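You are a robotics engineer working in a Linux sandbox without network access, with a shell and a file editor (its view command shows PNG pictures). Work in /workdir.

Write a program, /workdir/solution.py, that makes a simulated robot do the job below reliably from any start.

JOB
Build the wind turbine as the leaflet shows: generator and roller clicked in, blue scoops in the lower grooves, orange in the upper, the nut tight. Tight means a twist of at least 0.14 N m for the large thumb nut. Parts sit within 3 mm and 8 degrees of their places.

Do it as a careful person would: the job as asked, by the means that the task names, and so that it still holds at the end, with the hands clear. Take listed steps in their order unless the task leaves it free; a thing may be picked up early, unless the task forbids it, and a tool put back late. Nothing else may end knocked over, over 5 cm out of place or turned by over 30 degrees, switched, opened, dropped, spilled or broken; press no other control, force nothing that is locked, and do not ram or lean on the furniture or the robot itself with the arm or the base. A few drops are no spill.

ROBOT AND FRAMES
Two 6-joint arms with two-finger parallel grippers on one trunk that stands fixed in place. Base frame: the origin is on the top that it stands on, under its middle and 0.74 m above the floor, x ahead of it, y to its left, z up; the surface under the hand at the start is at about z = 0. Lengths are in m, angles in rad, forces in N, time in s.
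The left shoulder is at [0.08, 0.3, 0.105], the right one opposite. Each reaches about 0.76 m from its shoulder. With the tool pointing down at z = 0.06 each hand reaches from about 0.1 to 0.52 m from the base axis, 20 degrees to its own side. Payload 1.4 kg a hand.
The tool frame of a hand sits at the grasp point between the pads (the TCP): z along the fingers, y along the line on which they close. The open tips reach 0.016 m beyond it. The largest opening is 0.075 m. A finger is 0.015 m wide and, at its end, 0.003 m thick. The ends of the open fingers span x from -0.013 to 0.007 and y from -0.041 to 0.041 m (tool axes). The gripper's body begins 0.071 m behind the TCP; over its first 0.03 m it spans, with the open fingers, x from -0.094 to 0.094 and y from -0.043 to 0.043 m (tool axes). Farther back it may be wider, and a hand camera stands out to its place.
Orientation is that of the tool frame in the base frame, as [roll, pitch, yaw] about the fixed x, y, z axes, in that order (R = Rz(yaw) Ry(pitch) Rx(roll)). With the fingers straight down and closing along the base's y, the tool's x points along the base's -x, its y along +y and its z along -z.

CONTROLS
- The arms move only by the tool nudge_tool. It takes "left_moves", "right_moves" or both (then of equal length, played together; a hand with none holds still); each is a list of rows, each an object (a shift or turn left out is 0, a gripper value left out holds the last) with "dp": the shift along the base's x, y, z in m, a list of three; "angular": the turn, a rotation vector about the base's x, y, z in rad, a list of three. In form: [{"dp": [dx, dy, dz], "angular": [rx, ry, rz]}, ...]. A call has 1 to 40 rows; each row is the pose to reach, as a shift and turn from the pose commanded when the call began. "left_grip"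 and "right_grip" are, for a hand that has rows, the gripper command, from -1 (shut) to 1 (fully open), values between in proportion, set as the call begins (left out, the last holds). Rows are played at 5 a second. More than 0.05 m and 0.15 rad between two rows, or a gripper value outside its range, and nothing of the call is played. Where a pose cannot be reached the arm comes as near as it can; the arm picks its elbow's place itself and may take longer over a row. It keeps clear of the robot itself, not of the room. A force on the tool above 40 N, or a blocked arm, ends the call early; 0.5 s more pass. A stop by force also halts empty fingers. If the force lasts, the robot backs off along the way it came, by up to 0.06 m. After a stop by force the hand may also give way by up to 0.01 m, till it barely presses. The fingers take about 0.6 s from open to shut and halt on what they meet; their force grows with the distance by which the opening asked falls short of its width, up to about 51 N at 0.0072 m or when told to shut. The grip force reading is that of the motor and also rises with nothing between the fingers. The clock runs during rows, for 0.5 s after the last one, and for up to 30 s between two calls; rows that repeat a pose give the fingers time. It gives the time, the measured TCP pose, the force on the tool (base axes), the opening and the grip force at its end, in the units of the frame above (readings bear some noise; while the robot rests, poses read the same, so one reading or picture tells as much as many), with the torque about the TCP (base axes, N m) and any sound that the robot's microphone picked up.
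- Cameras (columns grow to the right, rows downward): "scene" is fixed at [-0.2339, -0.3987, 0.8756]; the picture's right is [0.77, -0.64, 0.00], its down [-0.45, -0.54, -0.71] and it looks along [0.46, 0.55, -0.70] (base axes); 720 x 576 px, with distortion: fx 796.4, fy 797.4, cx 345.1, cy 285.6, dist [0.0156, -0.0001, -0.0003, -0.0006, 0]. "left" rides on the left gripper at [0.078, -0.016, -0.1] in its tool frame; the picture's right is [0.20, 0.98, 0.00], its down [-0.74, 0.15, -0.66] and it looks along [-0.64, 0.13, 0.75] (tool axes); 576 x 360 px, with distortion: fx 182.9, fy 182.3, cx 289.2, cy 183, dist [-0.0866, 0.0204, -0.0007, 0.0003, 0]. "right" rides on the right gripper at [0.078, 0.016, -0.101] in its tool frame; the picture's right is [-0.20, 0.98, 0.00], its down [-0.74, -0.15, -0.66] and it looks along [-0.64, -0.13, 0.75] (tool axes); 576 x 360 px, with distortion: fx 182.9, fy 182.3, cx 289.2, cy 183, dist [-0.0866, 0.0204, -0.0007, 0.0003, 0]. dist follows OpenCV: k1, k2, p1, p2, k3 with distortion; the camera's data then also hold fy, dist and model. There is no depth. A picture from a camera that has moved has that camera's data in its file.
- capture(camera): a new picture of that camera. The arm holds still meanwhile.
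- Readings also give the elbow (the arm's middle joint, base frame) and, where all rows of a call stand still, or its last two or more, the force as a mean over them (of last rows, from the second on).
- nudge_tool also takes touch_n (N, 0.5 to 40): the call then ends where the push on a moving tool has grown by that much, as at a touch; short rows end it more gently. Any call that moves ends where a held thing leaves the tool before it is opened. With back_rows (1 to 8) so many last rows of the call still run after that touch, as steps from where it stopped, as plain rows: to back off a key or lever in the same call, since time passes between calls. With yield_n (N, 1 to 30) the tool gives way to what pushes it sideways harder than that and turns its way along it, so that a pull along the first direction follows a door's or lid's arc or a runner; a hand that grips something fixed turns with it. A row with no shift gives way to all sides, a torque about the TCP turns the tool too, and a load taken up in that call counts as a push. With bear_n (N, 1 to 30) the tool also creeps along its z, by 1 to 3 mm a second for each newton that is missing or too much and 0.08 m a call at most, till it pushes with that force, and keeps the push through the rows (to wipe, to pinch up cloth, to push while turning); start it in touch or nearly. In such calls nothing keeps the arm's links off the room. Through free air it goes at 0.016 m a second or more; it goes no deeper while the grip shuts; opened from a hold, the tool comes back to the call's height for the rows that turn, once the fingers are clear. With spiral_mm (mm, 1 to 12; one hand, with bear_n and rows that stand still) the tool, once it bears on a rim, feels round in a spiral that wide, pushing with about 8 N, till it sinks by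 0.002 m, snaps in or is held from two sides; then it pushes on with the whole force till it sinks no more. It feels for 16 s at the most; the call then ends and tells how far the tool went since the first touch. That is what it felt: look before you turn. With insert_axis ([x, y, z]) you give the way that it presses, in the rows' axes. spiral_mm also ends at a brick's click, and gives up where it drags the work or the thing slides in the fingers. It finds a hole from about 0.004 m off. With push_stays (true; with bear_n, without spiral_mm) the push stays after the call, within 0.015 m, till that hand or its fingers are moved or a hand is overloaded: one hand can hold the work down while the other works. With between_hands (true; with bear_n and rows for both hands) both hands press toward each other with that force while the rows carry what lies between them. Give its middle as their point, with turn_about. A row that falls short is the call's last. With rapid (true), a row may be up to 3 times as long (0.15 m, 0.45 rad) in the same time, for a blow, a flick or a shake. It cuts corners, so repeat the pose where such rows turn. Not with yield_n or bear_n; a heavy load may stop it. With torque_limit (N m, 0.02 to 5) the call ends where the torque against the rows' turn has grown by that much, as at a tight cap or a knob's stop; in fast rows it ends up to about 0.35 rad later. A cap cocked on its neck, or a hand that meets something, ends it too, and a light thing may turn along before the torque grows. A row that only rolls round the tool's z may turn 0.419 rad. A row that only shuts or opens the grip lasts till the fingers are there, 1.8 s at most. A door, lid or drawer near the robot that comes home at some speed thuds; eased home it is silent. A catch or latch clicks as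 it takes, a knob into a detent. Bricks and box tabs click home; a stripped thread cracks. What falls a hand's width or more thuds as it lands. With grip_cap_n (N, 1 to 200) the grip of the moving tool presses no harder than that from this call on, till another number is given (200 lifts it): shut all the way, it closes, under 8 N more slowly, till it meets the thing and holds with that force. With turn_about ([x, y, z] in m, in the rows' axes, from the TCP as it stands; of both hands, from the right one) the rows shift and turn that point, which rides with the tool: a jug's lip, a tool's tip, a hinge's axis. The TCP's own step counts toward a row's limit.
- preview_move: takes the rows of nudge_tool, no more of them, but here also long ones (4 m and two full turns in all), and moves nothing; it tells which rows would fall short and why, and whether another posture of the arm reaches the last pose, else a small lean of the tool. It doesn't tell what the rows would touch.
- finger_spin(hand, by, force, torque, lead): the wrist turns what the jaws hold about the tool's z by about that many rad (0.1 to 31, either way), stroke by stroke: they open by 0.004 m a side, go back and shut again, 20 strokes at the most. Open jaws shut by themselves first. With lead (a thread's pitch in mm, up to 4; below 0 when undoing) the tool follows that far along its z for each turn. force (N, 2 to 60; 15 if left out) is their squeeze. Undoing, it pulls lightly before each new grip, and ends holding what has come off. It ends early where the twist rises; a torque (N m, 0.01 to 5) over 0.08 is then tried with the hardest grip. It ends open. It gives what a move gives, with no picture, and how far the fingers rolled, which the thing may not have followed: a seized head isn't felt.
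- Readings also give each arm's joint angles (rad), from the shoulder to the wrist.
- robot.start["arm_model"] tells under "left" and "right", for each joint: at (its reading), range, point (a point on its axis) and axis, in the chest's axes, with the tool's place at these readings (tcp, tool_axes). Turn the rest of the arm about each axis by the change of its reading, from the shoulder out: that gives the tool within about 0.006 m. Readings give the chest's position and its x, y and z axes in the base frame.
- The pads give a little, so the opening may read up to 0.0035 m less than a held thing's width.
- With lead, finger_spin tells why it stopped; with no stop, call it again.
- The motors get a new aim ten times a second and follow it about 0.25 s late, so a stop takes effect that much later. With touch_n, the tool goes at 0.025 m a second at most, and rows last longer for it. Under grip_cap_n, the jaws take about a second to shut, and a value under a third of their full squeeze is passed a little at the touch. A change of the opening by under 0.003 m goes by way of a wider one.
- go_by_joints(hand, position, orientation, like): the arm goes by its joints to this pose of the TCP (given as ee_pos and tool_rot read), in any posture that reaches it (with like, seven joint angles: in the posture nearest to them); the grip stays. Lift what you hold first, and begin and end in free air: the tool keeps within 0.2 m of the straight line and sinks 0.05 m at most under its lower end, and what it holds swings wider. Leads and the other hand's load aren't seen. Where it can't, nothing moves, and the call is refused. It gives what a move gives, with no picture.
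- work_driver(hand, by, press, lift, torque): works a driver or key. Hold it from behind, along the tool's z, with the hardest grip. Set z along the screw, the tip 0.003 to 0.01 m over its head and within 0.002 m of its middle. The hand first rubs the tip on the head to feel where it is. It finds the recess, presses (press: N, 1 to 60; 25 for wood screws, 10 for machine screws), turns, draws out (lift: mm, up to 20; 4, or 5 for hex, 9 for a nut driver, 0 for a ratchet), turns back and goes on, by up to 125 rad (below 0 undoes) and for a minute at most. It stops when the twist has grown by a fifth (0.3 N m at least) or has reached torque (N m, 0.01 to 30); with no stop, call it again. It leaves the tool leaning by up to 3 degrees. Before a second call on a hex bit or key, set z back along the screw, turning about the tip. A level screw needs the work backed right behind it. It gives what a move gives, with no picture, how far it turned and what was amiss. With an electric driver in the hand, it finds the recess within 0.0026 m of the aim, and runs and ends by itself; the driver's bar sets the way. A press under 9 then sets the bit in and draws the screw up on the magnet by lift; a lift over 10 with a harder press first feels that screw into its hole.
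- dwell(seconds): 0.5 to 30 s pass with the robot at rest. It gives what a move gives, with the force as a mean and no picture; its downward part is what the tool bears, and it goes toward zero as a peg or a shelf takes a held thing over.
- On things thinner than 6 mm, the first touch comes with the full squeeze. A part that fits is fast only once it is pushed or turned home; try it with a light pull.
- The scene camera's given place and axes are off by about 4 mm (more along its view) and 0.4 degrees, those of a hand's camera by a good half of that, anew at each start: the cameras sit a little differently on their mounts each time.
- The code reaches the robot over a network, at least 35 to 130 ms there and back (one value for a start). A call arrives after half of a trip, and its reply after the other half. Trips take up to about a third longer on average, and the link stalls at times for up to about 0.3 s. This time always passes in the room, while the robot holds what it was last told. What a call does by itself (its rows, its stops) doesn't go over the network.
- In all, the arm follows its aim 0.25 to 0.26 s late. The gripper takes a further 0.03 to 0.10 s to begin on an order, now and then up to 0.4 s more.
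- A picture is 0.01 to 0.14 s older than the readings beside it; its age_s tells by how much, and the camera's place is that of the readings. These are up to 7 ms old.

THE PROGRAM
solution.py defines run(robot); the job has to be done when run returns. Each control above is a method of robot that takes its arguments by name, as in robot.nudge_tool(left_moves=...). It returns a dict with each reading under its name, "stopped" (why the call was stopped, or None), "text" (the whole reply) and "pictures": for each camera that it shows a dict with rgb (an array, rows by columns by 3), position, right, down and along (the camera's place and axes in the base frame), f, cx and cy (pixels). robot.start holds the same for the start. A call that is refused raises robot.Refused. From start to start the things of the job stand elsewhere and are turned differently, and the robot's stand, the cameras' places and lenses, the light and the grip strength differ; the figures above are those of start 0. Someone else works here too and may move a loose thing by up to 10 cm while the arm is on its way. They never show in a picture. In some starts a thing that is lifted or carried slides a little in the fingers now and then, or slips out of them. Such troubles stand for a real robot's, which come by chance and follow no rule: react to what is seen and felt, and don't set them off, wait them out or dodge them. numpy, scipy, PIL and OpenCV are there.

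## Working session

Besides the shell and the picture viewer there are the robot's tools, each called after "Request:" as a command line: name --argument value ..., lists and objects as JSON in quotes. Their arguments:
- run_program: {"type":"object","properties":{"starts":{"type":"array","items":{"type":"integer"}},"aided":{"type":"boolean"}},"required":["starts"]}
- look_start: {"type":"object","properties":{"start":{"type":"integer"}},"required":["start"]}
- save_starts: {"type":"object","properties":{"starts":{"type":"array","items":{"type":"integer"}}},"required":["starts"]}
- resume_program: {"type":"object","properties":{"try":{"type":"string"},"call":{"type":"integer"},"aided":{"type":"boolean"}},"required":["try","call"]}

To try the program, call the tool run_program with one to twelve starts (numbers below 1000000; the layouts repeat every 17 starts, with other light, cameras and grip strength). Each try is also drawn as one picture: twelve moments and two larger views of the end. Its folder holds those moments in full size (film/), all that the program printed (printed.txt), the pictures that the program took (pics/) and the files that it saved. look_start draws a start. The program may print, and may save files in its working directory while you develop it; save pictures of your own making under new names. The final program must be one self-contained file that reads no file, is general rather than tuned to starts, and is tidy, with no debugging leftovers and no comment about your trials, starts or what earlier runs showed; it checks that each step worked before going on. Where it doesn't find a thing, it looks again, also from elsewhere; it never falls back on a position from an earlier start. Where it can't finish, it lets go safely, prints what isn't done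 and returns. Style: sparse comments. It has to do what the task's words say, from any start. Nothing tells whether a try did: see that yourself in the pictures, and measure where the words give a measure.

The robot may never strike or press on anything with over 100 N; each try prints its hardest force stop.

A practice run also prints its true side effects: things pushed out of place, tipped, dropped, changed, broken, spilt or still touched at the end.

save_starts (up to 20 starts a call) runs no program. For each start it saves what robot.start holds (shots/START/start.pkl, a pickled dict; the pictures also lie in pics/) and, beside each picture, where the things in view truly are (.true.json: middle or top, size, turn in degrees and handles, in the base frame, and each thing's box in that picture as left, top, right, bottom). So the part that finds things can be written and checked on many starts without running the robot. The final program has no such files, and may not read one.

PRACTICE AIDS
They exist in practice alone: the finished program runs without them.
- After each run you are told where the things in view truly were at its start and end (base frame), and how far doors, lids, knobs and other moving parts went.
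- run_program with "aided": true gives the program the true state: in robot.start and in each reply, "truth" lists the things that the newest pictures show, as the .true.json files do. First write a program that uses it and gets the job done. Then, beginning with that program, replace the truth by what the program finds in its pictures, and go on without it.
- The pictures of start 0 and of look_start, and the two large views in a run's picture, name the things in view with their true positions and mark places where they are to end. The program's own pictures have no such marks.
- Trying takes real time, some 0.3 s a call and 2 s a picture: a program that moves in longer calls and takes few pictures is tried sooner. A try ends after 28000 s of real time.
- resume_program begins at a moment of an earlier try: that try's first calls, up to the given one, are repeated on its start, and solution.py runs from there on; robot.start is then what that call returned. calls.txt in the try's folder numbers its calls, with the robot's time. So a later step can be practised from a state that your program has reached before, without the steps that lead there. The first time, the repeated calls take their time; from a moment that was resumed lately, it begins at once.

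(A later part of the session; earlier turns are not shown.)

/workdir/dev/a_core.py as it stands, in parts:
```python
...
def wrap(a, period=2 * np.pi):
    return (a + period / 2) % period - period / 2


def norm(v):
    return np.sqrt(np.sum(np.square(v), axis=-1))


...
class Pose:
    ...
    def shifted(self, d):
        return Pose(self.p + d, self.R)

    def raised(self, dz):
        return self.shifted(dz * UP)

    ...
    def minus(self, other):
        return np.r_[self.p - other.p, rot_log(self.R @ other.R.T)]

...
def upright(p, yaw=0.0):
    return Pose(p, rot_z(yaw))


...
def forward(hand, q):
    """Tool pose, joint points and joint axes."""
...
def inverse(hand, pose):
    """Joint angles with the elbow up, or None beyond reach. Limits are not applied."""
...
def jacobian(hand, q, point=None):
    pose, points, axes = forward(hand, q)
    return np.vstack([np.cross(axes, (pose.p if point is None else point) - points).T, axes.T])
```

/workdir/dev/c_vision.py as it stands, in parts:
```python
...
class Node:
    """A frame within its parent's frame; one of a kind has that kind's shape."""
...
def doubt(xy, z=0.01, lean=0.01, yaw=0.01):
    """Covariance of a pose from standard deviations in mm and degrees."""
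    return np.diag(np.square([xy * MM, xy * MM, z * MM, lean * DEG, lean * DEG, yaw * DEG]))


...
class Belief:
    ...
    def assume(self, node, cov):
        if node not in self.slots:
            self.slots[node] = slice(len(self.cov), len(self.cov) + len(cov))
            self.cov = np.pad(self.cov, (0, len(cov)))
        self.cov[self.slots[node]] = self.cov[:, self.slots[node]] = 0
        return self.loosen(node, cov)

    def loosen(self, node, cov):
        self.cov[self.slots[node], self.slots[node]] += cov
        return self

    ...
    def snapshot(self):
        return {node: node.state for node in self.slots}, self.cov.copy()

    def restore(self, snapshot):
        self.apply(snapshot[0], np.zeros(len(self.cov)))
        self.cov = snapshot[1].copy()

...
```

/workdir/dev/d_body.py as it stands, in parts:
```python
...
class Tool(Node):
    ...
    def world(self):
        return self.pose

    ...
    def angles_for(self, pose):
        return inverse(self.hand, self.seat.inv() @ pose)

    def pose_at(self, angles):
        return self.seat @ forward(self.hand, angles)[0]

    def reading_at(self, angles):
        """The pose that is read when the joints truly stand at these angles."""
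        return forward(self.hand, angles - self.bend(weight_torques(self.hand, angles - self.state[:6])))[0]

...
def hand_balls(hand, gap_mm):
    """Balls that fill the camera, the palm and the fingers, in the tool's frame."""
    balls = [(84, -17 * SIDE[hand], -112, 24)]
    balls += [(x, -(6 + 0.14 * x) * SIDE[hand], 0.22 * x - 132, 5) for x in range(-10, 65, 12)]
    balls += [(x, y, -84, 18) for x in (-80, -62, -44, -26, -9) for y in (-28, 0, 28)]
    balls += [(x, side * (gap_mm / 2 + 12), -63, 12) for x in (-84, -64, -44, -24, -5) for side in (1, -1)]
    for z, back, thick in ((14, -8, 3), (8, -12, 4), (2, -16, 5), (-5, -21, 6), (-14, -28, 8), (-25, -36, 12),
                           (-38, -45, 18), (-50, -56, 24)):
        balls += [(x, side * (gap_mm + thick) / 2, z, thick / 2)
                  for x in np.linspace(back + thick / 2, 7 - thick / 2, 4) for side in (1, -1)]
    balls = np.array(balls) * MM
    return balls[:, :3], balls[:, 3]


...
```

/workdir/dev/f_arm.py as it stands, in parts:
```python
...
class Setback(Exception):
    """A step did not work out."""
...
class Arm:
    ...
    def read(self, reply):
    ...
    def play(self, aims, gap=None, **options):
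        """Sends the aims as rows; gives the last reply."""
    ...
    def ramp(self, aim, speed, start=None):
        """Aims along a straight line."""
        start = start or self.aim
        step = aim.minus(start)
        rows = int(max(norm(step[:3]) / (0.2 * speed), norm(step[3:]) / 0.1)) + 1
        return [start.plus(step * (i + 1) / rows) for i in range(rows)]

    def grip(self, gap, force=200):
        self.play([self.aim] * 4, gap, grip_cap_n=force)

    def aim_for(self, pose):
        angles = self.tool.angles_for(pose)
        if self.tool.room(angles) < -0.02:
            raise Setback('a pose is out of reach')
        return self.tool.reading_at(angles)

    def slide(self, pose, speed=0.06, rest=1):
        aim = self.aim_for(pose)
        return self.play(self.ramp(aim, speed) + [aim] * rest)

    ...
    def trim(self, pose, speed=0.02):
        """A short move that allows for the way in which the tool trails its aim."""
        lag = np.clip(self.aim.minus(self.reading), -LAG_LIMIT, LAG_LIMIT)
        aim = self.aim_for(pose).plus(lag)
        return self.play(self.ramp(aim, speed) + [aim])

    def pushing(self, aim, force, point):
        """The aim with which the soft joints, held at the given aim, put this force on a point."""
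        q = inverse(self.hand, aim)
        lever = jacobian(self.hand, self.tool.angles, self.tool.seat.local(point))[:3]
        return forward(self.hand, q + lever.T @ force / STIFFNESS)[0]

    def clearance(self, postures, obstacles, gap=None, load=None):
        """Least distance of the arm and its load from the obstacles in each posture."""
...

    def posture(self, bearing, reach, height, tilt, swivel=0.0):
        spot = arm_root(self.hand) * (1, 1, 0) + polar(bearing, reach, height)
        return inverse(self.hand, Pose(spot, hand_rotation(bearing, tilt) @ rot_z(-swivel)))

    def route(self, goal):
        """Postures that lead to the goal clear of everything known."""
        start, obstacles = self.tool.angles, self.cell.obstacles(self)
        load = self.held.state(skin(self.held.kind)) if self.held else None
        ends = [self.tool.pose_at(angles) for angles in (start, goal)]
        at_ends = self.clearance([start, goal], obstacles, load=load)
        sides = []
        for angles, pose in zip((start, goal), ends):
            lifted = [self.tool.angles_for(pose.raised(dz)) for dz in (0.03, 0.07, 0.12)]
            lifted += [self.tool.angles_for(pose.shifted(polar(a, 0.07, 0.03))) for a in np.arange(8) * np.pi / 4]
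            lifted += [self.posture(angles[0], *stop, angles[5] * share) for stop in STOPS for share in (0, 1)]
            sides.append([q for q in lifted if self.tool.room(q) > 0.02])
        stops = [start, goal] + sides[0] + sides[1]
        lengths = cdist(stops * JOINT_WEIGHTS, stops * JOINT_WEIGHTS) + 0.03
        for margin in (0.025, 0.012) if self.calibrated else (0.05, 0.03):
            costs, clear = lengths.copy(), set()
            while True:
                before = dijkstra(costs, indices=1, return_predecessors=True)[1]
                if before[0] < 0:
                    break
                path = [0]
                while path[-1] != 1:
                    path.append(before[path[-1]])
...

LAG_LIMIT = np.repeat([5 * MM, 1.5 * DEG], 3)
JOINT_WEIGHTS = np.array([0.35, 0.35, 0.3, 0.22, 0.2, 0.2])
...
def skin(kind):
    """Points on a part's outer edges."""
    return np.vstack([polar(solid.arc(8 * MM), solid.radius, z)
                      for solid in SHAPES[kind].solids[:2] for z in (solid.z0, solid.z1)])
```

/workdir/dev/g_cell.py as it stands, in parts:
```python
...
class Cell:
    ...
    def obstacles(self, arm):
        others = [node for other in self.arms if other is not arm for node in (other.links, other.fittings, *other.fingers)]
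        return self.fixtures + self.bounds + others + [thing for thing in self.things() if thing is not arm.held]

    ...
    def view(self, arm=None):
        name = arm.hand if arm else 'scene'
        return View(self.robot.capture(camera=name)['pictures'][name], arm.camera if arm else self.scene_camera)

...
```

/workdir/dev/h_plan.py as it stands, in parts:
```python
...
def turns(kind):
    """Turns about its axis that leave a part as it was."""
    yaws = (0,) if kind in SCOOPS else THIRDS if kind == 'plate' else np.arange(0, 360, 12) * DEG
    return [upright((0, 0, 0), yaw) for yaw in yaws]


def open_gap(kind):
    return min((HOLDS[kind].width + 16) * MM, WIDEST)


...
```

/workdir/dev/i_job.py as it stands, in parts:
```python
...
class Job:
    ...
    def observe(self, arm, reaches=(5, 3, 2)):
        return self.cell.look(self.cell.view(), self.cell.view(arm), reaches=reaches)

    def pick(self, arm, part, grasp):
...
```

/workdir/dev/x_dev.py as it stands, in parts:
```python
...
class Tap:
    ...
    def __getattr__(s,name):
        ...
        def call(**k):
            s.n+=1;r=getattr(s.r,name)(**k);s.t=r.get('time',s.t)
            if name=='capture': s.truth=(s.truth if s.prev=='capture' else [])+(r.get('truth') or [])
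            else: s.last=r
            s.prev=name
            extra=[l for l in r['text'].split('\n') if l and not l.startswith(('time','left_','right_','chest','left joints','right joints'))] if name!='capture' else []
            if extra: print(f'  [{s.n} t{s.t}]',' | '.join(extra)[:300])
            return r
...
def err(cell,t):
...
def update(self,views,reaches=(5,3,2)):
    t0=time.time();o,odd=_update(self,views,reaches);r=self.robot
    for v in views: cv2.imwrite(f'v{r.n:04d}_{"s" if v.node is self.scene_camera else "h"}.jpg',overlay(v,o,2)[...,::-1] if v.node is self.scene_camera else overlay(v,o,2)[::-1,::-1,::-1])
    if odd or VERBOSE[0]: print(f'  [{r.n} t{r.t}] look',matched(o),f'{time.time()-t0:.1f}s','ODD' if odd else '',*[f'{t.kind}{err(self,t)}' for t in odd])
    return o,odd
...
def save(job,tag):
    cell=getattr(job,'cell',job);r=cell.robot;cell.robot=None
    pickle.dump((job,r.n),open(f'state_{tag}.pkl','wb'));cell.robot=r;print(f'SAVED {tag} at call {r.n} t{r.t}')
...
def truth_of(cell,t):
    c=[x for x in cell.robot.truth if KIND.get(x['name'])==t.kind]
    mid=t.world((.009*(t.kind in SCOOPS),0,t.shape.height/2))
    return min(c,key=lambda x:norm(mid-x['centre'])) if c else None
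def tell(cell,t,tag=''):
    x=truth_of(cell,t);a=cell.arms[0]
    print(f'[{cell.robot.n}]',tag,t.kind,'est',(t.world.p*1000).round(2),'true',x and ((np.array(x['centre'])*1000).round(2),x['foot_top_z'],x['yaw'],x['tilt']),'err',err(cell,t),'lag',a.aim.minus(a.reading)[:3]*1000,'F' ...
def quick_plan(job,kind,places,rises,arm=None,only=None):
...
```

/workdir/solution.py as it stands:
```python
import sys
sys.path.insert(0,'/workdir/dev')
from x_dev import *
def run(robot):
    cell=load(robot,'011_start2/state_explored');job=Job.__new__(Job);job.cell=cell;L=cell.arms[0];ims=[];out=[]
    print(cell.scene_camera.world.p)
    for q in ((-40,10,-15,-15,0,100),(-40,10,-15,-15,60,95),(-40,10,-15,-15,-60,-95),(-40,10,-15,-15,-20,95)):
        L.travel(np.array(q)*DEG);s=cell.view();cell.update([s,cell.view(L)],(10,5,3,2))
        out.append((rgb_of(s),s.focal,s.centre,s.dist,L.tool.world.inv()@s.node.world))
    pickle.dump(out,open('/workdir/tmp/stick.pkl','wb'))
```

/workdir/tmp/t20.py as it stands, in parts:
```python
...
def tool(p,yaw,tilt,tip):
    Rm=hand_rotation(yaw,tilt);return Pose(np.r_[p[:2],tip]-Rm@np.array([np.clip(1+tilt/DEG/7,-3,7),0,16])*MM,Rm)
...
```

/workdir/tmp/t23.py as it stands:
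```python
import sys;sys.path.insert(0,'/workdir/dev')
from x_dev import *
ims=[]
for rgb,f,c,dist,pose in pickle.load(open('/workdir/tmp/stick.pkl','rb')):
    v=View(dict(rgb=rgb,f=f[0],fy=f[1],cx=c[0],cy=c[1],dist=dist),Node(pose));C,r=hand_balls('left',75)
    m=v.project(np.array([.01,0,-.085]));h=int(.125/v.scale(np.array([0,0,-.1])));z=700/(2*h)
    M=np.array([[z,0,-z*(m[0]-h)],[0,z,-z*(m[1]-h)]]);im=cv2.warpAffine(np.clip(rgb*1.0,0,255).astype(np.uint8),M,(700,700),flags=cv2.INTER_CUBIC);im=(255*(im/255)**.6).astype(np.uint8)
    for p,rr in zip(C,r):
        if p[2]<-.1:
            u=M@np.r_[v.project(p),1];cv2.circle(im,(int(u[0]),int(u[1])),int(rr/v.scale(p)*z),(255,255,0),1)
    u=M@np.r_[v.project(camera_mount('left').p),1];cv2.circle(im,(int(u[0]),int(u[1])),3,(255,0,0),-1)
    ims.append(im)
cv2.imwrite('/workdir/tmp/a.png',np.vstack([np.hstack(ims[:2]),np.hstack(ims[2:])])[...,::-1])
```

Request:
resume_program --try "011_start2" --call 17 --aided true

```text
start 2: the program ran to its end; ended at 74 s after 14 calls; force stops 0; side effects: none; picture: runs/014_start2/film.png
truly, at the start (base frame, m): ball bearing middle [0.453, 0.048, 0.004], turned -138.0 degrees; drive wheel middle [0.301, 0.447, 0.007], turned 47.0 degrees; rotor plate middle [0.43, 0.562, 0.028], turned 43.0 degrees; blue scoop middle [0.215, 0.33, 0.026], turned -89.0 degrees; blue scoop middle [0.299, 0.136, 0.026], turned -77.0 degrees; blue scoop middle [0.243, 0.107, 0.026], turned 19.0 degrees; rotor plate middle [0.447, 0.313, 0.028], turned 71.0 degrees; orange scoop middle [0.186, 0.186, 0.026], turned -130.0 degrees; orange scoop middle [0.356, 0.008, 0.026], turned 7.0 degrees; orange scoop middle [0.225, -0.073, 0.026], turned -73.0 degrees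; rotor disc middle [0.148, 0.512, 0.007], turned -154.0 degrees; generator middle [0.386, 0.423, 0.018], turned 70.0 degrees; drive roller middle [0.235, 0.19, 0.006], turned -129.0 degrees; large thumb nut middle [0.392, 0.088, 0.008], turned -149.0 degrees; axle keeper middle [0.395, -0.22, 0.005], turned -90.0 degrees; buggy chassis middle [0.455, -0.41, 0.028], turned -90.0 degrees
truly, at the end (base frame, m): ball bearing middle [0.453, 0.048, 0.004], turned -138.0 degrees; drive wheel middle [0.301, 0.447, 0.007], turned 47.0 degrees; rotor plate middle [0.43, 0.562, 0.028], turned 43.0 degrees; blue scoop middle [0.215, 0.33, 0.026], turned -89.0 degrees; blue scoop middle [0.243, 0.107, 0.026], turned 19.0 degrees; rotor plate middle [0.447, 0.313, 0.028], turned 71.0 degrees; orange scoop middle [0.186, 0.186, 0.026], turned -130.0 degrees; orange scoop middle [0.356, 0.008, 0.026], turned 7.0 degrees; orange scoop middle [0.225, -0.073, 0.026], turned -73.0 degrees; rotor disc middle [0.148, 0.512, 0.007], turned -154.0 degrees; generator middle [0.386, 0.423, 0.018], turned 70.0 degrees; large thumb nut middle [0.392, 0.088, 0.008], turned -149.0 degrees; wheel axle middle [0.285, -0.13, 0.022], turned -90.0 degrees; bumper middle [0.395, -0.105, 0.007], turned -90.0 degrees; wheel axle middle [0.285, -0.21, 0.022], turned -90.0 degrees; axle keeper middle [0.395, -0.16, 0.005], turned -90.0 degrees
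[-0.15  0.32  1.47]
```

```bash
cd /workdir; python3 tmp/t23.py
```

```text
(no output)
```

View /workdir/tmp/a.png

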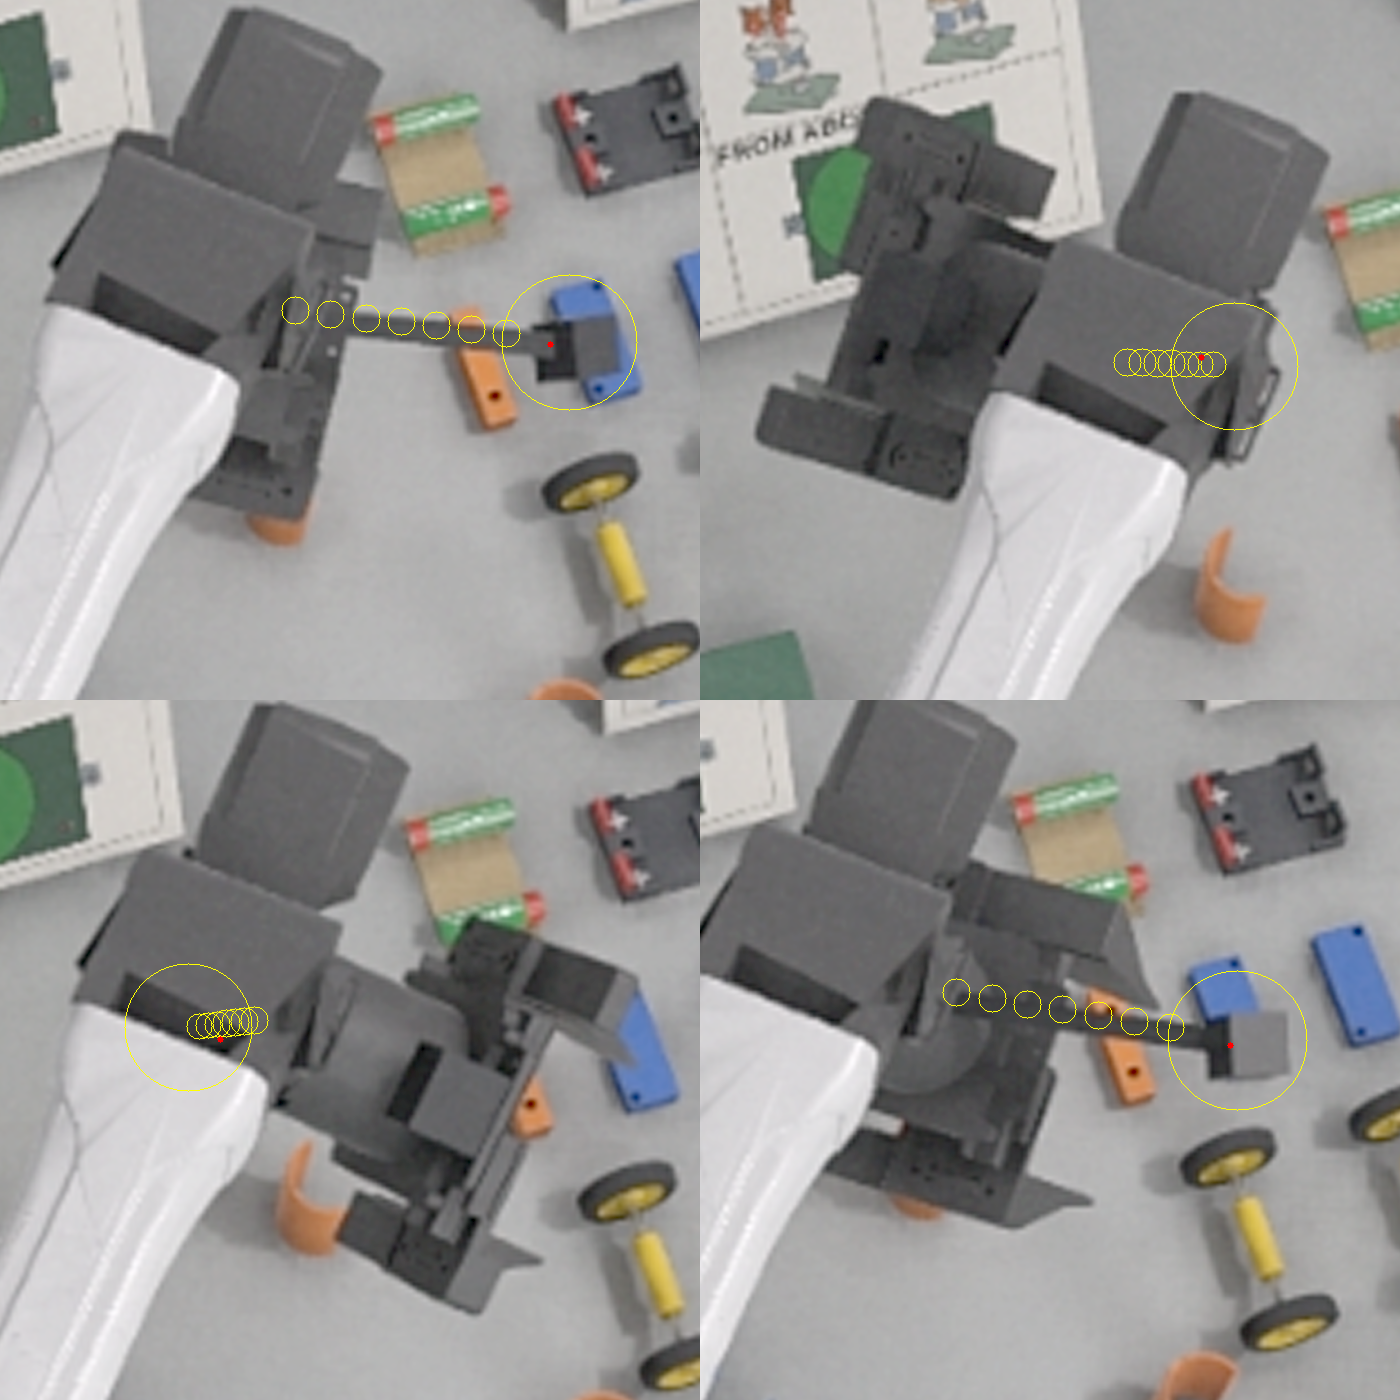

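```bash
cd /workdir; python3 - <<'E'
import re
s=open('dev/d_body.py').read()
s=s.replace("""    balls = [(84, -17 * SIDE[hand], -112, 24)]
    balls += [(x, -(6 + 0.14 * x) * SIDE[hand], 0.22 * x - 132, 5) for x in range(-10, 65, 12)]
""","""    balls = [(87, -18 * SIDE[hand], -111, 19)]
    balls += [(x, -(6 + 0.14 * x) * SIDE[hand], -111, 6) for x in range(-8, 70, 8)]
""")
open('dev/d_body.py','w').write(s)
s=open('dev/f_arm.py').read()
a=s.index("        for margin in (0.025, 0.012)");b=s.index("LAG_LIMIT = ")
s=s[:a]+'''        for margin, flare in ((0.025, 0.3), (0.012, 0.15)) if self.calibrated else ((0.05, 0.2), (0.03, 0.1)):
            costs, clear = lengths.copy(), set()
            while True:
                before = dijkstra(costs, indices=1, return_predecessors=True)[1]
                if before[0] < 0:
                    break
                path = [0]
                while path[-1] != 1:
                    path.append(before[path[-1]])
                for i, j in set(zip(path, path[1:])) - clear:
                    between = np.linspace(stops[i], stops[j], int(lengths[i, j] / 0.008))
                    spots = np.array([self.tool.pose_at(angles).p for angles in between])
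                    eased = [min(room, 0.7 * room) - MM + flare * np.maximum(norm(spots - end.p) - 0.025, 0)
                             for room, end in zip(at_ends, ends)]
                    if np.any(self.clearance(between, obstacles, load=load) < np.minimum(margin, np.minimum(*eased))):
                        costs[i, j] = costs[j, i] = np.inf
                        break
                    clear.add((i, j))
                else:
                    return [stops[i] for i in path]
        raise Setback('there is no free way for the arm')

    def leg(self, start, end):
        """Aims from one posture to another, the closer together the nearer the arm is to something."""
        shares = np.linspace(0, 1, int(norm((end - start) * JOINT_WEIGHTS) / 0.006) + 2)
        postures = start + shares[:, None] * (end - start)
        poses = [forward(self.hand, angles)[0] for angles in postures]
        steps = np.array([later.minus(earlier) for earlier, later in zip(poses, poses[1:])])
        way = np.r_[0, np.cumsum(np.maximum(norm(steps[:, :3]), 0.3 * norm(steps[:, 3:])))]
        stride = np.clip(0.7 * self.clearance(postures, self.cell.obstacles(self), load=self.load()), 6 * MM, 0.04)
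        stride[[0, -1]] = np.minimum(stride[[0, -1]], 0.02)
        stride = (stride + 0.35 * np.abs(way[:, None] - way)).min(1)
        rows = np.r_[0, np.cumsum(np.diff(way) / stride[1:])]
        shares = np.interp(np.linspace(0, rows[-1], int(rows[-1]) + 2)[1:], rows, shares)
        return [self.tool.reading_at(start + share * (end - start)) for share in shares]

    def travel(self, goal):
        """Goes to a pose or posture by a free way."""
        goal = self.tool.angles_for(goal) if isinstance(goal, Pose) else goal
        if self.tool.room(goal) < 0:
            raise Setback('a pose is out of reach')
        path = self.route(goal)
        aims = self.ramp(self.tool.reading_at(path[0]), 0.1)
        for start, end in zip(path, path[1:]):
            aims += self.leg(start, end)
        reply = self.play(aims + aims[-1:] * 2)
        if reply['stopped'] or norm(self.tool.world.p - self.tool.pose_at(goal).p) > 0.025:
            raise Setback(f'the arm stopped short ({reply["stopped"]})')


'''+s[b:]
s=s.replace("""        start, obstacles = self.tool.angles, self.cell.obstacles(self)
        load = self.held.state(skin(self.held.kind)) if self.held else None
""","""        start, obstacles, load = self.tool.angles, self.cell.obstacles(self), self.load()
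""").replace("""    def posture(self, bearing""","""    def load(self):
        return self.held.state(skin(self.held.kind)) if self.held else None

    def posture(self, bearing""")
open('dev/f_arm.py','w').write(s)
E
python3 tmp/t23.py; python3 -c "
from PIL import Image
a=Image.open('/workdir/tmp/a.png');o=Image.new('RGB',(900,300));o.paste(a.crop((230,190,680,490)),(0,0));o.paste(a.crop((900,880,1350,1180)),(450,0));o.save('/workdir/tmp/a.png')"
cp runs/012_start2/solution.py .
```

```text
(no output)
```

View /workdir/tmp/a.png

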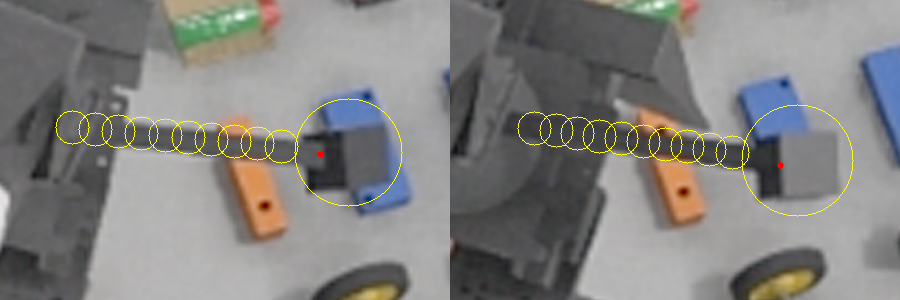

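Request:
resume_program --try "011_start2" --call 17 --aided true

```text
start 2: the program ran to its end; ended at 81 s after 43 calls; force stops 0; side effects: turbine generator is still touched; picture: runs/015_start2/film.png
truly, at the start (base frame, m): ball bearing middle [0.453, 0.048, 0.004], turned -138.0 degrees; drive wheel middle [0.301, 0.447, 0.007], turned 47.0 degrees; rotor plate middle [0.43, 0.562, 0.028], turned 43.0 degrees; blue scoop middle [0.215, 0.33, 0.026], turned -89.0 degrees; blue scoop middle [0.299, 0.136, 0.026], turned -77.0 degrees; blue scoop middle [0.243, 0.107, 0.026], turned 19.0 degrees; rotor plate middle [0.447, 0.313, 0.028], turned 71.0 degrees; orange scoop middle [0.186, 0.186, 0.026], turned -130.0 degrees; orange scoop middle [0.356, 0.008, 0.026], turned 7.0 degrees; orange scoop middle [0.225, -0.073, 0.026], turned -73.0 degrees; rotor disc middle [0.148, 0.512, 0.007], turned -154.0 degrees; generator middle [0.386, 0.423, 0.018], turned 70.0 degrees; drive roller middle [0.235, 0.19, 0.006], turned -129.0 degrees; large thumb nut middle [0.392, 0.088, 0.008], turned -149.0 degrees; axle keeper middle [0.395, -0.22, 0.005], turned -90.0 degrees; buggy chassis middle [0.455, -0.41, 0.028], turned -90.0 degrees
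truly, at the end (base frame, m): ball bearing middle [0.453, 0.048, 0.004], turned -138.0 degrees; drive wheel middle [0.301, 0.447, 0.007], turned 47.0 degrees; rotor plate middle [0.43, 0.562, 0.028], turned 43.0 degrees; blue scoop middle [0.215, 0.33, 0.026], turned -89.0 degrees; blue scoop middle [0.299, 0.136, 0.026], turned -77.0 degrees; blue scoop middle [0.243, 0.107, 0.026], turned 19.0 degrees; rotor plate middle [0.447, 0.313, 0.028], turned 71.0 degrees; orange scoop middle [0.186, 0.186, 0.026], turned -130.0 degrees; orange scoop middle [0.356, 0.008, 0.026], turned 7.0 degrees; orange scoop middle [0.225, -0.073, 0.026], turned -73.0 degrees; rotor disc middle [0.148, 0.512, 0.007], turned -154.0 degrees; generator middle [0.344, 0.24, 0.035], turned 25.0 degrees; drive roller middle [0.235, 0.19, 0.006], turned -129.0 degrees; large thumb nut middle [0.392, 0.088, 0.008], turned -149.0 degrees; turbine leaflet middle [0.639, 0.215, 0.133], turned -88.0 degrees; bumper middle [0.395, -0.105, 0.007], turned -90.0 degrees
plan generator 2.5 tilt 0
pick off [-1.52 -1.32 -0.31] [ 0.   -0.23  0.05]
closed off [-0.69 -0.2  -1.22] [ 0.03  0.11 -0.13] gap 26.8
[30] lifted generator est [386.41 424.36  27.02] true (array([386., 424.,  45.]), [0.027, 0.062], 70.0, 0) err (0.7 0.4 -0.5 tilt 0/0.9) lag [ 0.64 -0.3   2.66] F [ 1.1  0.5 -3.9]
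[33] hover generator est [345.84 240.64  38.97] true (array([345., 241.,  57.]), [0.04, 0.075], 26.0, 1) err (0.9 -0.5 -0.5 tilt 1/0.3) lag [-0.58 -0.44 -0.75] F [ 1.3 -0.2  0.8]
[36] 14 generator est [344.92 240.93  30.9 ] true (array([344., 241.,  49.]), [0.032, 0.067], 26.0, 1) err (0.9 -0.2 -0.6 tilt 1/0.3) lag [ 0.31 -0.98 -0.75] F [-0.1  0.3  1.3]
[39] 10 generator est [345.35 240.45  26.17] true (array([344., 241.,  45.]), [0.027, 0.062], 26.0, 1) err (1.4 -0.6 -1.3 tilt 1/0.3) lag [ 0.13 -0.86 -1.13] F [ 0.5 -0.1  1.3]
[42] 7 generator est [344.9  239.95  21.61] true (array([343., 241.,  40.]), [0.022, 0.058], 25.0, 1) err (1.9 -1 -0.9 tilt 1/0.1) lag [ 0.69 -0.65  0.11] F [ 2.7 -0.2  0.4]
SAVED gen7 at call 42 t71.7
[45] 5.5 generator est [345.27 239.88  21.65] true (array([344., 240.,  40.]), [0.022, 0.058], 25.0, 1) err (1.3 -0.1 -0.9 tilt 1/0.1) lag [ 0.7  -0.65  0.01] F [-5.7  0.9 -1.9]
[48] 4 generator est [345.96 238.98  19.63] true (array([344., 240.,  38.]), [0.02, 0.056], 25.0, 2) err (1.9 -1 -0.9 tilt 2/0.3) lag [0.23 0.19 0.27] F [ 2.8 -0.3 -0.2]
[51] 2.5 generator est [346.58 239.13  18.65] true (array([345., 240.,  37.]), [0.019, 0.055], 25.0, 2) err (1.6 -0.8 -0.8 tilt 2/0.1) lag [-0.63  0.42  0.14] F [-6.2  2.  -1.1]
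[54] 1 generator est [346.02 239.46  17.04] true (array([344., 240.,  35.]), [0.017, 0.053], 25.0, 1) err (2 -0.5 -0.5 tilt 1/0.1) lag [-1.04  0.31 -0.01] F [ 3.4 -1.6  0.4]
[57] 0 generator est [345.97 239.41  16.59] true (array([344., 240.,  35.]), [0.017, 0.053], 25.0, 2) err (1.9 -0.5 -0.9 tilt 2/0.2) lag [-1.14  0.77 -0.64] F [-2.3  0.7 -1.2]
[60] -1 generator est [346.28 239.58  15.47] true (array([344., 240.,  35.]), [0.017, 0.053], 25.0, 2) err (2.2 -0.4 -2 tilt 2/0.2) lag [-1.83  0.78 -0.92] F [ 1.4 -2.   3.8]
```

```bash
cd /workdir; python3 -c "
from PIL import Image
o=Image.new('RGB',(1500,1000))
for k,n in enumerate(('0025','0030','0033','0042','0051','0060')):
    a=Image.open(f'runs/015_start2/v{n}_h.jpg');o.paste(a.crop((420,240,740,560)).resize((500,500),Image.LANCZOS),(k%3*500,k//3*500))
o.save('tmp/a.png')"
```

```text
(no output)
```

View /workdir/tmp/a.png

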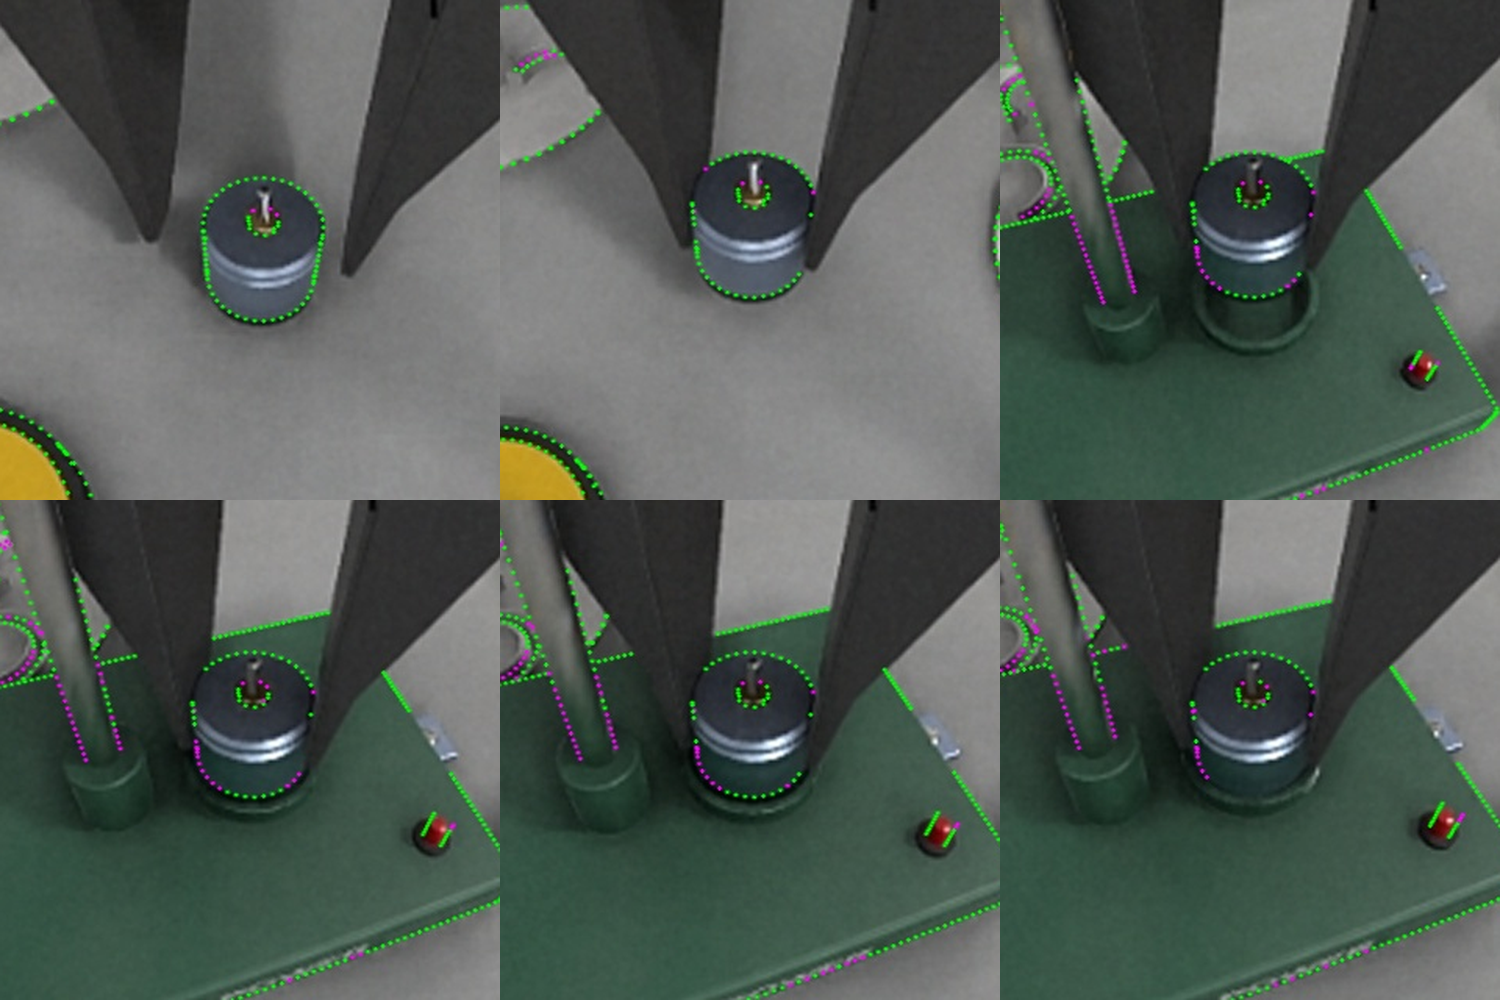

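```bash
cd /workdir; python3 - <<'E'
s=open('dev/x_dev.py').read()
s=s.replace("""(t.world.p*1000).round(2),'true',x and ((np.array(x['centre'])*1000).round(2),x['foot_top_z'],x['yaw'],x['tilt']),'err',err(cell,t),'lag',a.aim.minus(a.reading)[:3]*1000,'F',a.force)""",
"""f1((t.world.p-cell.base.world.p)*1000),'lean',f1(t.world.R[:2,2]/DEG),'true',x and (f1((np.array(x['centre'])-np.round(cell.base.world.p/.005)*.005)*1000),f1(np.array(x['foot_top_z'])*1000),x['yaw'],x['tilt']),'err',err(cell,t),'base',f1(wrap(cell.base.world.p[:2]*1000,5)),'lag',f1(a.aim.minus(a.reading)[:3]*1000),'F',f1(a.force))""")
s=s.replace("def tell(","def f1(v): return ' '.join(f'{x:.1f}'.replace('.0','') for x in v)\ndef tell(")
s=s.replace("if l and not l.startswith(('time',","if l and not l.startswith(('stops so far','time',")
open('dev/x_dev.py','w').write(s)
E
cat > solution.py <<'E'
import sys
sys.path.insert(0,'/workdir/dev')
from x_dev import *
def run(robot):
    job=load(robot,'015_start2/state_gen7');cell=job.cell;L=cell.arms[0];part=L.held;seat=job.seat
    goal=lambda h:seat.world.raised(h*MM)@part.state.inv()
    L.trim(goal(0),.01);job.observe(L);tell(cell,part,0)
    def press():
        base=L.reading
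        for F in (5,10,15,20,25,30):
            aim=L.pushing(base,-F*UP,part.world.p);r=L.play(L.ramp(aim,.02)+[aim]*2);cell.view();cell.view(L);tell(cell,part,f'F{F}')
            if 'click' in r['text']: break
        aim=L.aim_for(goal(0));L.play(L.ramp(aim,.03)+[aim]*2);job.observe(L);tell(cell,part,'eased')
        L.grip(open_gap(part.kind)-.006);part.state=seat.state;part.parent=seat.parent;L.held=None;cell.fitted.append(part);cell.belief.assume(part,doubt(.3,2,.3))
        L.slide(L.tool.world.raised(.03),.03);job.observe(L);tell(cell,part,'left')
    press();gen=part;save(job,'gen')
    seats=[Node(upright((0,0,.025))@t,gen) for t in turns('generator')]
    part,G,k=quick_plan(job,'roller',[s.world for s in seats],(0,.025));seat=seats[k]
    job.pick(L,part,G);tell(cell,part,'lifted')
    L.travel(goal(25));job.observe(L);tell(cell,part,'hover')
    L.slide(goal(18),.015);job.observe(L);tell(cell,part,'18')
    L.trim(goal(14),.01);job.observe(L);tell(cell,part,'14')
    job.seat=seat;save(job,'rol14')
    for h in (11.5,9,7,5,3,1):
        L.trim(goal(h),.01);job.observe(L);tell(cell,part,h)
    press();save(job,'rol')
E
```

```text
(no output)
```

Request:
resume_program --try "015_start2" --call 42 --aided true

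```text
start 2: the program ran to its end; ended at 141 s after 93 calls; force stops 7, the hardest at 49 N; side effects: none; picture: runs/016_start2/film.png
truly, at the start (base frame, m): ball bearing middle [0.453, 0.048, 0.004], turned -138.0 degrees; drive wheel middle [0.301, 0.447, 0.007], turned 47.0 degrees; rotor plate middle [0.43, 0.562, 0.028], turned 43.0 degrees; blue scoop middle [0.215, 0.33, 0.026], turned -89.0 degrees; blue scoop middle [0.299, 0.136, 0.026], turned -77.0 degrees; blue scoop middle [0.243, 0.107, 0.026], turned 19.0 degrees; rotor plate middle [0.447, 0.313, 0.028], turned 71.0 degrees; orange scoop middle [0.186, 0.186, 0.026], turned -130.0 degrees; orange scoop middle [0.356, 0.008, 0.026], turned 7.0 degrees; orange scoop middle [0.225, -0.073, 0.026], turned -73.0 degrees; rotor disc middle [0.148, 0.512, 0.007], turned -154.0 degrees; generator middle [0.386, 0.423, 0.018], turned 70.0 degrees; drive roller middle [0.235, 0.19, 0.006], turned -129.0 degrees; large thumb nut middle [0.392, 0.088, 0.008], turned -149.0 degrees; axle keeper middle [0.395, -0.22, 0.005], turned -90.0 degrees; buggy chassis middle [0.455, -0.41, 0.028], turned -90.0 degrees
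truly, at the end (base frame, m): ball bearing middle [0.453, 0.048, 0.004], turned -138.0 degrees; drive wheel middle [0.301, 0.447, 0.007], turned 47.0 degrees; rotor plate middle [0.43, 0.562, 0.028], turned 43.0 degrees; blue scoop middle [0.215, 0.33, 0.026], turned -89.0 degrees; blue scoop middle [0.299, 0.136, 0.026], turned -77.0 degrees; blue scoop middle [0.243, 0.107, 0.026], turned 19.0 degrees; rotor plate middle [0.447, 0.313, 0.028], turned 71.0 degrees; orange scoop middle [0.186, 0.186, 0.026], turned -130.0 degrees; orange scoop middle [0.356, 0.008, 0.026], turned 7.0 degrees; orange scoop middle [0.225, -0.073, 0.026], turned -73.0 degrees; rotor disc middle [0.148, 0.512, 0.007], turned -154.0 degrees; generator middle [0.345, 0.24, 0.034], turned 25.0 degrees; drive roller middle [0.345, 0.24, 0.048], turned -162.0 degrees; large thumb nut middle [0.392, 0.088, 0.008], turned -149.0 degrees; turbine leaflet middle [0.639, 0.215, 0.133], turned -88.0 degrees; bumper middle [0.395, -0.105, 0.007], turned -90.0 degrees
 4.1 F -0.5 -0.4 2.7
[107] 3 roller est 0 -35.7 44.1 lean 0.2 -0.1 true ('-0 -36 50', '44 56', -161.0, 0) err (0.6 0.1 0.1) base 0.6 -0.2 lag 4.4 -0.3 4.7 F -1.5 2.7 1
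[110] 1 roller est 0 -35.4 43.8 lean 0.2 0 true ('-0 -36 50', '43 56', -161.0, 0) err (0.6 0.4 -0.2) base 0.6 -0.2 lag 4.3 -0.6 3.6 F -1 0.9 3
  [111 t126.0] heard: snap
[113] F5 roller est -1.8 -35.2 39.4 lean 0.8 -0.4 true ('-0 -36 48', '42 54', -161.0, 0) err (-1.1 0.5 -2.6 tilt 0/0.9) base 0.6 -0.2 lag -3.3 0.3 -3.8 F -1.3 0.8 22.8
  [114 t127.7] heard: snap
[116] F10 roller est -4.2 -34.6 33.5 lean 1.4 -1 true ('-0 -36 48', '42 54', -162.0, 0) err (-3.5 1.1 -8.6 tilt 0/1.7) base 0.6 -0.2 lag -5.3 -0.1 -5.6 F -1.1 -0.6 32.2
  [117 t128.9] stopped in row 4 (left hand): the force on the tool passed its limit at 44 N (the readings are from after the stop); the commanded pose is now the measured one
[119] F15 roller est -0.7 -34.6 38.4 lean 0.2 -0.9 true ('-0 -36 48', '42 54', -162.0, 0) err (-0.1 1.1 -3.7 tilt 0/1.0) base 0.6 -0.2 lag 0 0 0 F -1.5 1.1 17.5
  [120 t131.0] stopped in row 7 (left hand): the force on the tool passed its limit at 45 N (the readings are from after the stop); the commanded pose is now the measured one
[122] F20 roller est -0.7 -34.2 38.4 lean 0.5 -1 true ('-0 -35 48', '42 54', -162.0, 0) err (-0.1 0.5 -3.7 tilt 0/1.1) base 0.6 -0.2 lag 0 0 0 F -1.9 -0.4 17.5
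  [123 t132.9] heard: pop | stopped in row 7 (left hand): the force on the tool passed its limit at 44 N (the readings are from after the stop); the commanded pose is now the measured one
[125] F25 roller est -0.6 -33.8 38.5 lean 0.5 -1 true ('-0 -35 48', '42 54', -162.0, 0) err (-0 0.9 -3.6 tilt 0/1.1) base 0.6 -0.2 lag 0 0 0 F -1.3 -0.1 16.9
  [126 t134.7] stopped in row 6 (left hand): the force on the tool passed its limit at 45 N (the readings are from after the stop); the commanded pose is now the measured one
[128] F30 roller est -0.6 -33.7 38.5 lean 0.3 -0.9 true ('-0 -35 48', '42 54', -162.0, 0) err (-0 1 -3.5 tilt 0/0.9) base 0.6 -0.2 lag 0 0 0 F -1.8 0.2 16.5
  [129 t135.9] heard: snap
  [131 t135.9] look (1708, 1816) 0.9s ODD roller(0.5 0.1 -2.4 tilt 0/0.9)
[131] eased roller est -0.1 -34.6 39.7 lean 0.4 -0.8 true ('-0 -35 48', '42 54', -162.0, 0) err (0.5 0.1 -2.4 tilt 0/0.9) base 0.6 -0.2 lag 0.1 -0.7 2.5 F -3.5 1 8.6
[135] left roller est 0 -35.2 42.8 lean -0 -0.1 true ('-0 -35 48', '42 54', -162.0, 0) err (0.6 -0.4 0.8) base 0.6 -0.2 lag 2.4 -1.6 7.9 F 0.7 -1.3 -3.3
SAVED rol at call 135 t141.1
```

```bash
cd /workdir; head -32 runs/016_start2/printed.txt | cut -c1-200
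```

```text
[45] 0 generator est 0.6 -35.6 17.2 lean -0.1 0.2 true ('-1 -35 36', '18 54', 25.0, 2) err (2 -0.6 -1.3 tilt 2/0.3) base 0.4 -0 lag -0 -0.4 -1.2 F -2.3 1.3 1.1
  [46 t75.0] heard: snap
[48] F5 generator est 0.8 -35.6 13.7 lean -0.2 0.3 true ('-0 -35 34', '16 51', 25.0, 1) err (1.2 -0.5 -2.8 tilt 1/0.4) base 0.4 -0 lag -1 -0.9 -4.3 F 5.8 -1.4 15.1
[51] F10 generator est -1.5 -35.2 10.5 lean 0.6 0 true ('-0 -35 34', '16 51', 25.0, 0) err (-0.8 -0.2 -6 tilt 0/0.6) base 0.4 -0 lag 0.2 -1.6 -8.9 F 0.1 -0.7 25.7
[54] F15 generator est -2.7 -34.8 7.3 lean 1.3 -0 true ('-0 -35 34', '16 51', 25.0, 0) err (-1.9 0.1 -9.2 tilt 0/1.3) base 0.4 -0 lag 1.3 -3.2 -13.4 F 3 -1.1 35.7
  [55 t79.1] stopped in row 3 (left hand): the force on the tool passed its limit at 49 N (the readings are from after the stop); the commanded pose is now the measured one
[57] F20 generator est 0.7 -36 12.6 lean 0.2 0.2 true ('-0 -35 34', '16 51', 25.0, 0) err (1.2 -1 -3.8) base 0.4 -0 lag 0 0 0 F 0.3 -1.3 17.4
  [58 t81.0] stopped in row 6 (left hand): the force on the tool passed its limit at 47 N (the readings are from after the stop); the commanded pose is now the measured one
[60] F25 generator est 0.7 -35.8 12.7 lean 0.2 0.2 true ('-0 -35 34', '16 51', 25.0, 0) err (1.2 -0.7 -3.8) base 0.4 -0 lag 0 0 0 F 3.2 -1.2 17.1
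  [61 t82.7] heard: pop | stopped in row 6 (left hand): the force on the tool passed its limit at 45 N (the readings are from after the stop); the commanded pose is now the measured one
[63] F30 generator est 0.4 -35.9 12.7 lean 0 0.3 true ('-0 -35 34', '16 51', 25.0, 0) err (0.9 -0.8 -3.8) base 0.4 -0 lag 0 0 0 F 0.1 0.1 16
[66] eased generator est 1 -35.8 14.1 lean -0.3 0.3 true ('-0 -35 34', '16 51', 25.0, 0) err (1.4 -0.7 -2.4) base 0.5 -0 lag -0.5 0.3 2.6 F -0.3 -0.7 10
[70] left generator est -0.2 -35.2 16.8 lean -0 -0.1 true ('-0 -35 34', '16 51', 25.0, 0) err (0.4 -0.3 0.3) base 0.6 -0 lag 2.1 -0.2 7.6 F 1.3 0 -3.7
SAVED gen at call 70 t88.6
plan roller 2.8 tilt 10
pick off [ 0.38  0.58 -0.33] [-0.05 -0.18  0.34]
closed off [ 0.52  1.37 -1.78] [-0.08 -0.13  0.11] gap 12.8
[83] lifted roller est -112.9 -85.8 23 lean 0.9 -0.6 true ('-112 -86 29', '23 35', -130.0, 1) err (-0.3 0.1 -0 tilt 1/1.1) base 0.6 -0.1 lag 2.2 0.7 7.2 F 1.3 0.4 -3.1
  [86 t109.0] look (1720, 1849) 0.7s ODD roller(0.1 0.7 0.1 tilt 1/1.2)
[86] hover roller est -3.5 -36.1 62.2 lean 0.7 -1 true ('-3 -37 68', '62 74', -161.0, 1) err (0.1 0.7 0.1 tilt 1/1.2) base 0.6 -0.1 lag 2.2 -0.7 4.9 F -6.4 -0.7 -2
[89] 18 roller est -4 -35.9 54.6 lean 0.8 -1.1 true ('-4 -36 60', '54 67', -161.0, 1) err (0.6 -0.1 0.5 tilt 1/1.3) base 0.5 -0.1 lag 4 0.8 5.2 F 0.4 -0.4 3.1
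  [92 t112.8] look (1694, 1824) 0.7s ODD roller(0.6 0.6 -0 tilt 1/0.7)
[92] 14 roller est -1 -33.2 55 lean 0.3 -0.6 true ('-1 -34 61', '55 67', -161.0, 1) err (0.6 0.6 -0 tilt 1/0.7) base 0.5 -0.1 lag 4.6 -1.3 5.5 F 5.6 -1.7 1
SAVED rol14 at call 92 t112.8
  [95 t114.8] look (1691, 1821) 0.7s ODD roller(0.6 0.2 0.4)
[95] 11.5 roller est 0.1 -34.7 52.4 lean -0.1 -0.2 true ('-0 -35 58', '52 64', -161.0, 0) err (0.6 0.2 0.4) base 0.5 -0.1 lag 4.7 -1 5.5 F -0.1 -0.9 -1.7
  [98 t116.7] look (1703, 1825) 0.7s ODD roller(0.5 0.5 -0)
[98] 9 roller est 1 -35.4 51.1 lean -0.3 0 true ('1 -36 57', '51 63', -161.0, 0) err (0.5 0.5 -0) base 0.5 -0.1 lag 3.8 -1.1 4.6 F 0.5 -1 2.1
[101] 7 roller est -0.4 -35.2 48.4 lean -0 0 true ('-0 -36 54', '48 60', -161.0, 0) err (0.2 0.6 0.4) base 0.6 -0.1 lag 4.2 -0.9 4.9 F 1 -0.5 2.8
  [104 t120.2] look (1699, 1822) 0.7s ODD roller(0.2 0.8 0.4)
[104] 5 roller est -0.4 -35 47.4 lean -0.1 0 true ('-0 -36 53', '47 59', -161.0, 0) err (0.2 0.8 0.4) base 0.6 -0.2 lag 4.5 -1.7 4.1 F -0.5 -0.4 2.7
[107] 3 roller est 0 -35.7 44.1 lean 0.2 -0.1 true ('-0 -36 50', '44 56', -161.0, 0) err (0.6 0.1 0.1) base 0.6 -0.2 lag 4.4 -0.3 4.7 F -1.5 2.7 1
```

```bash
cd /workdir; cat > solution.py <<'E'
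import sys
sys.path.insert(0,'/workdir/dev')
from x_dev import *
def run(robot):
    job=load(robot,'015_start2/state_gen7');cell=job.cell;L=cell.arms[0];part=L.held;seat=job.seat
    goal=lambda h:seat.world.raised(h*MM)@part.state.inv()
    L.trim(goal(0),.01);base=L.aim;rec=[]
    for d in ((0,0,-2),(0,0,-4),(0,0,-6),(0,0,-8),(0,0,-11),(0,0,-15),(0,0,-6),(5,0,-6),(10,0,-6),(-5,0,-6),(-10,0,-6),(0,0,-6),(0,5,-6),(0,10,-6),(0,-5,-6),(0,-10,-6),(0,0,-3),(0,0,0),(0,0,3),(0,0,6),(0,0,10),(0,0,14),(0,0,20)):
        aim=base.shifted(np.array(d)*MM);r=L.play(L.ramp(aim,.015)+[aim]*3)
        snap=cell.belief.snapshot();cell.belief.loosen(L.tool,np.diag(np.repeat([0,0,.02**2,0],6))).loosen(part,doubt(1,1,2,2))
        o,odd=cell.update([cell.view(L)],(16,10,5,3,2));w=L.tool.state[12:18]-snap[0][L.tool][12:18]
        tau=jacobian('left',L.tool.q).T@np.r_[r['left_mean force'],L.torque];dq=inverse('left',L.aim)-L.tool.q
        print(d,'F',f1(r['left_mean force']),'| tau',tau.round(2),'| dq',f1(dq*1e3),'| bend',f1(w*1e3),'| part',f1((part.world.p-seat.world.p)*1e3),'inhand',f1((part.state.p-snap[0][part].p)*1e3),truth_of(cell,part)['foot_top_z'][0])
        rec.append((tau,dq,w));cell.belief.restore(snap)
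    tau,dq,w=np.array(rec).transpose(1,0,2)
    for j in range(6): print(j,'kp',np.polyfit(dq[:,j],-tau[:,j],1),'bend/dq',np.polyfit(dq[:,j],w[:,j],1),np.corrcoef(dq[:,j],w[:,j])[0,1].round(2))
E
```

```text
(no output)
```

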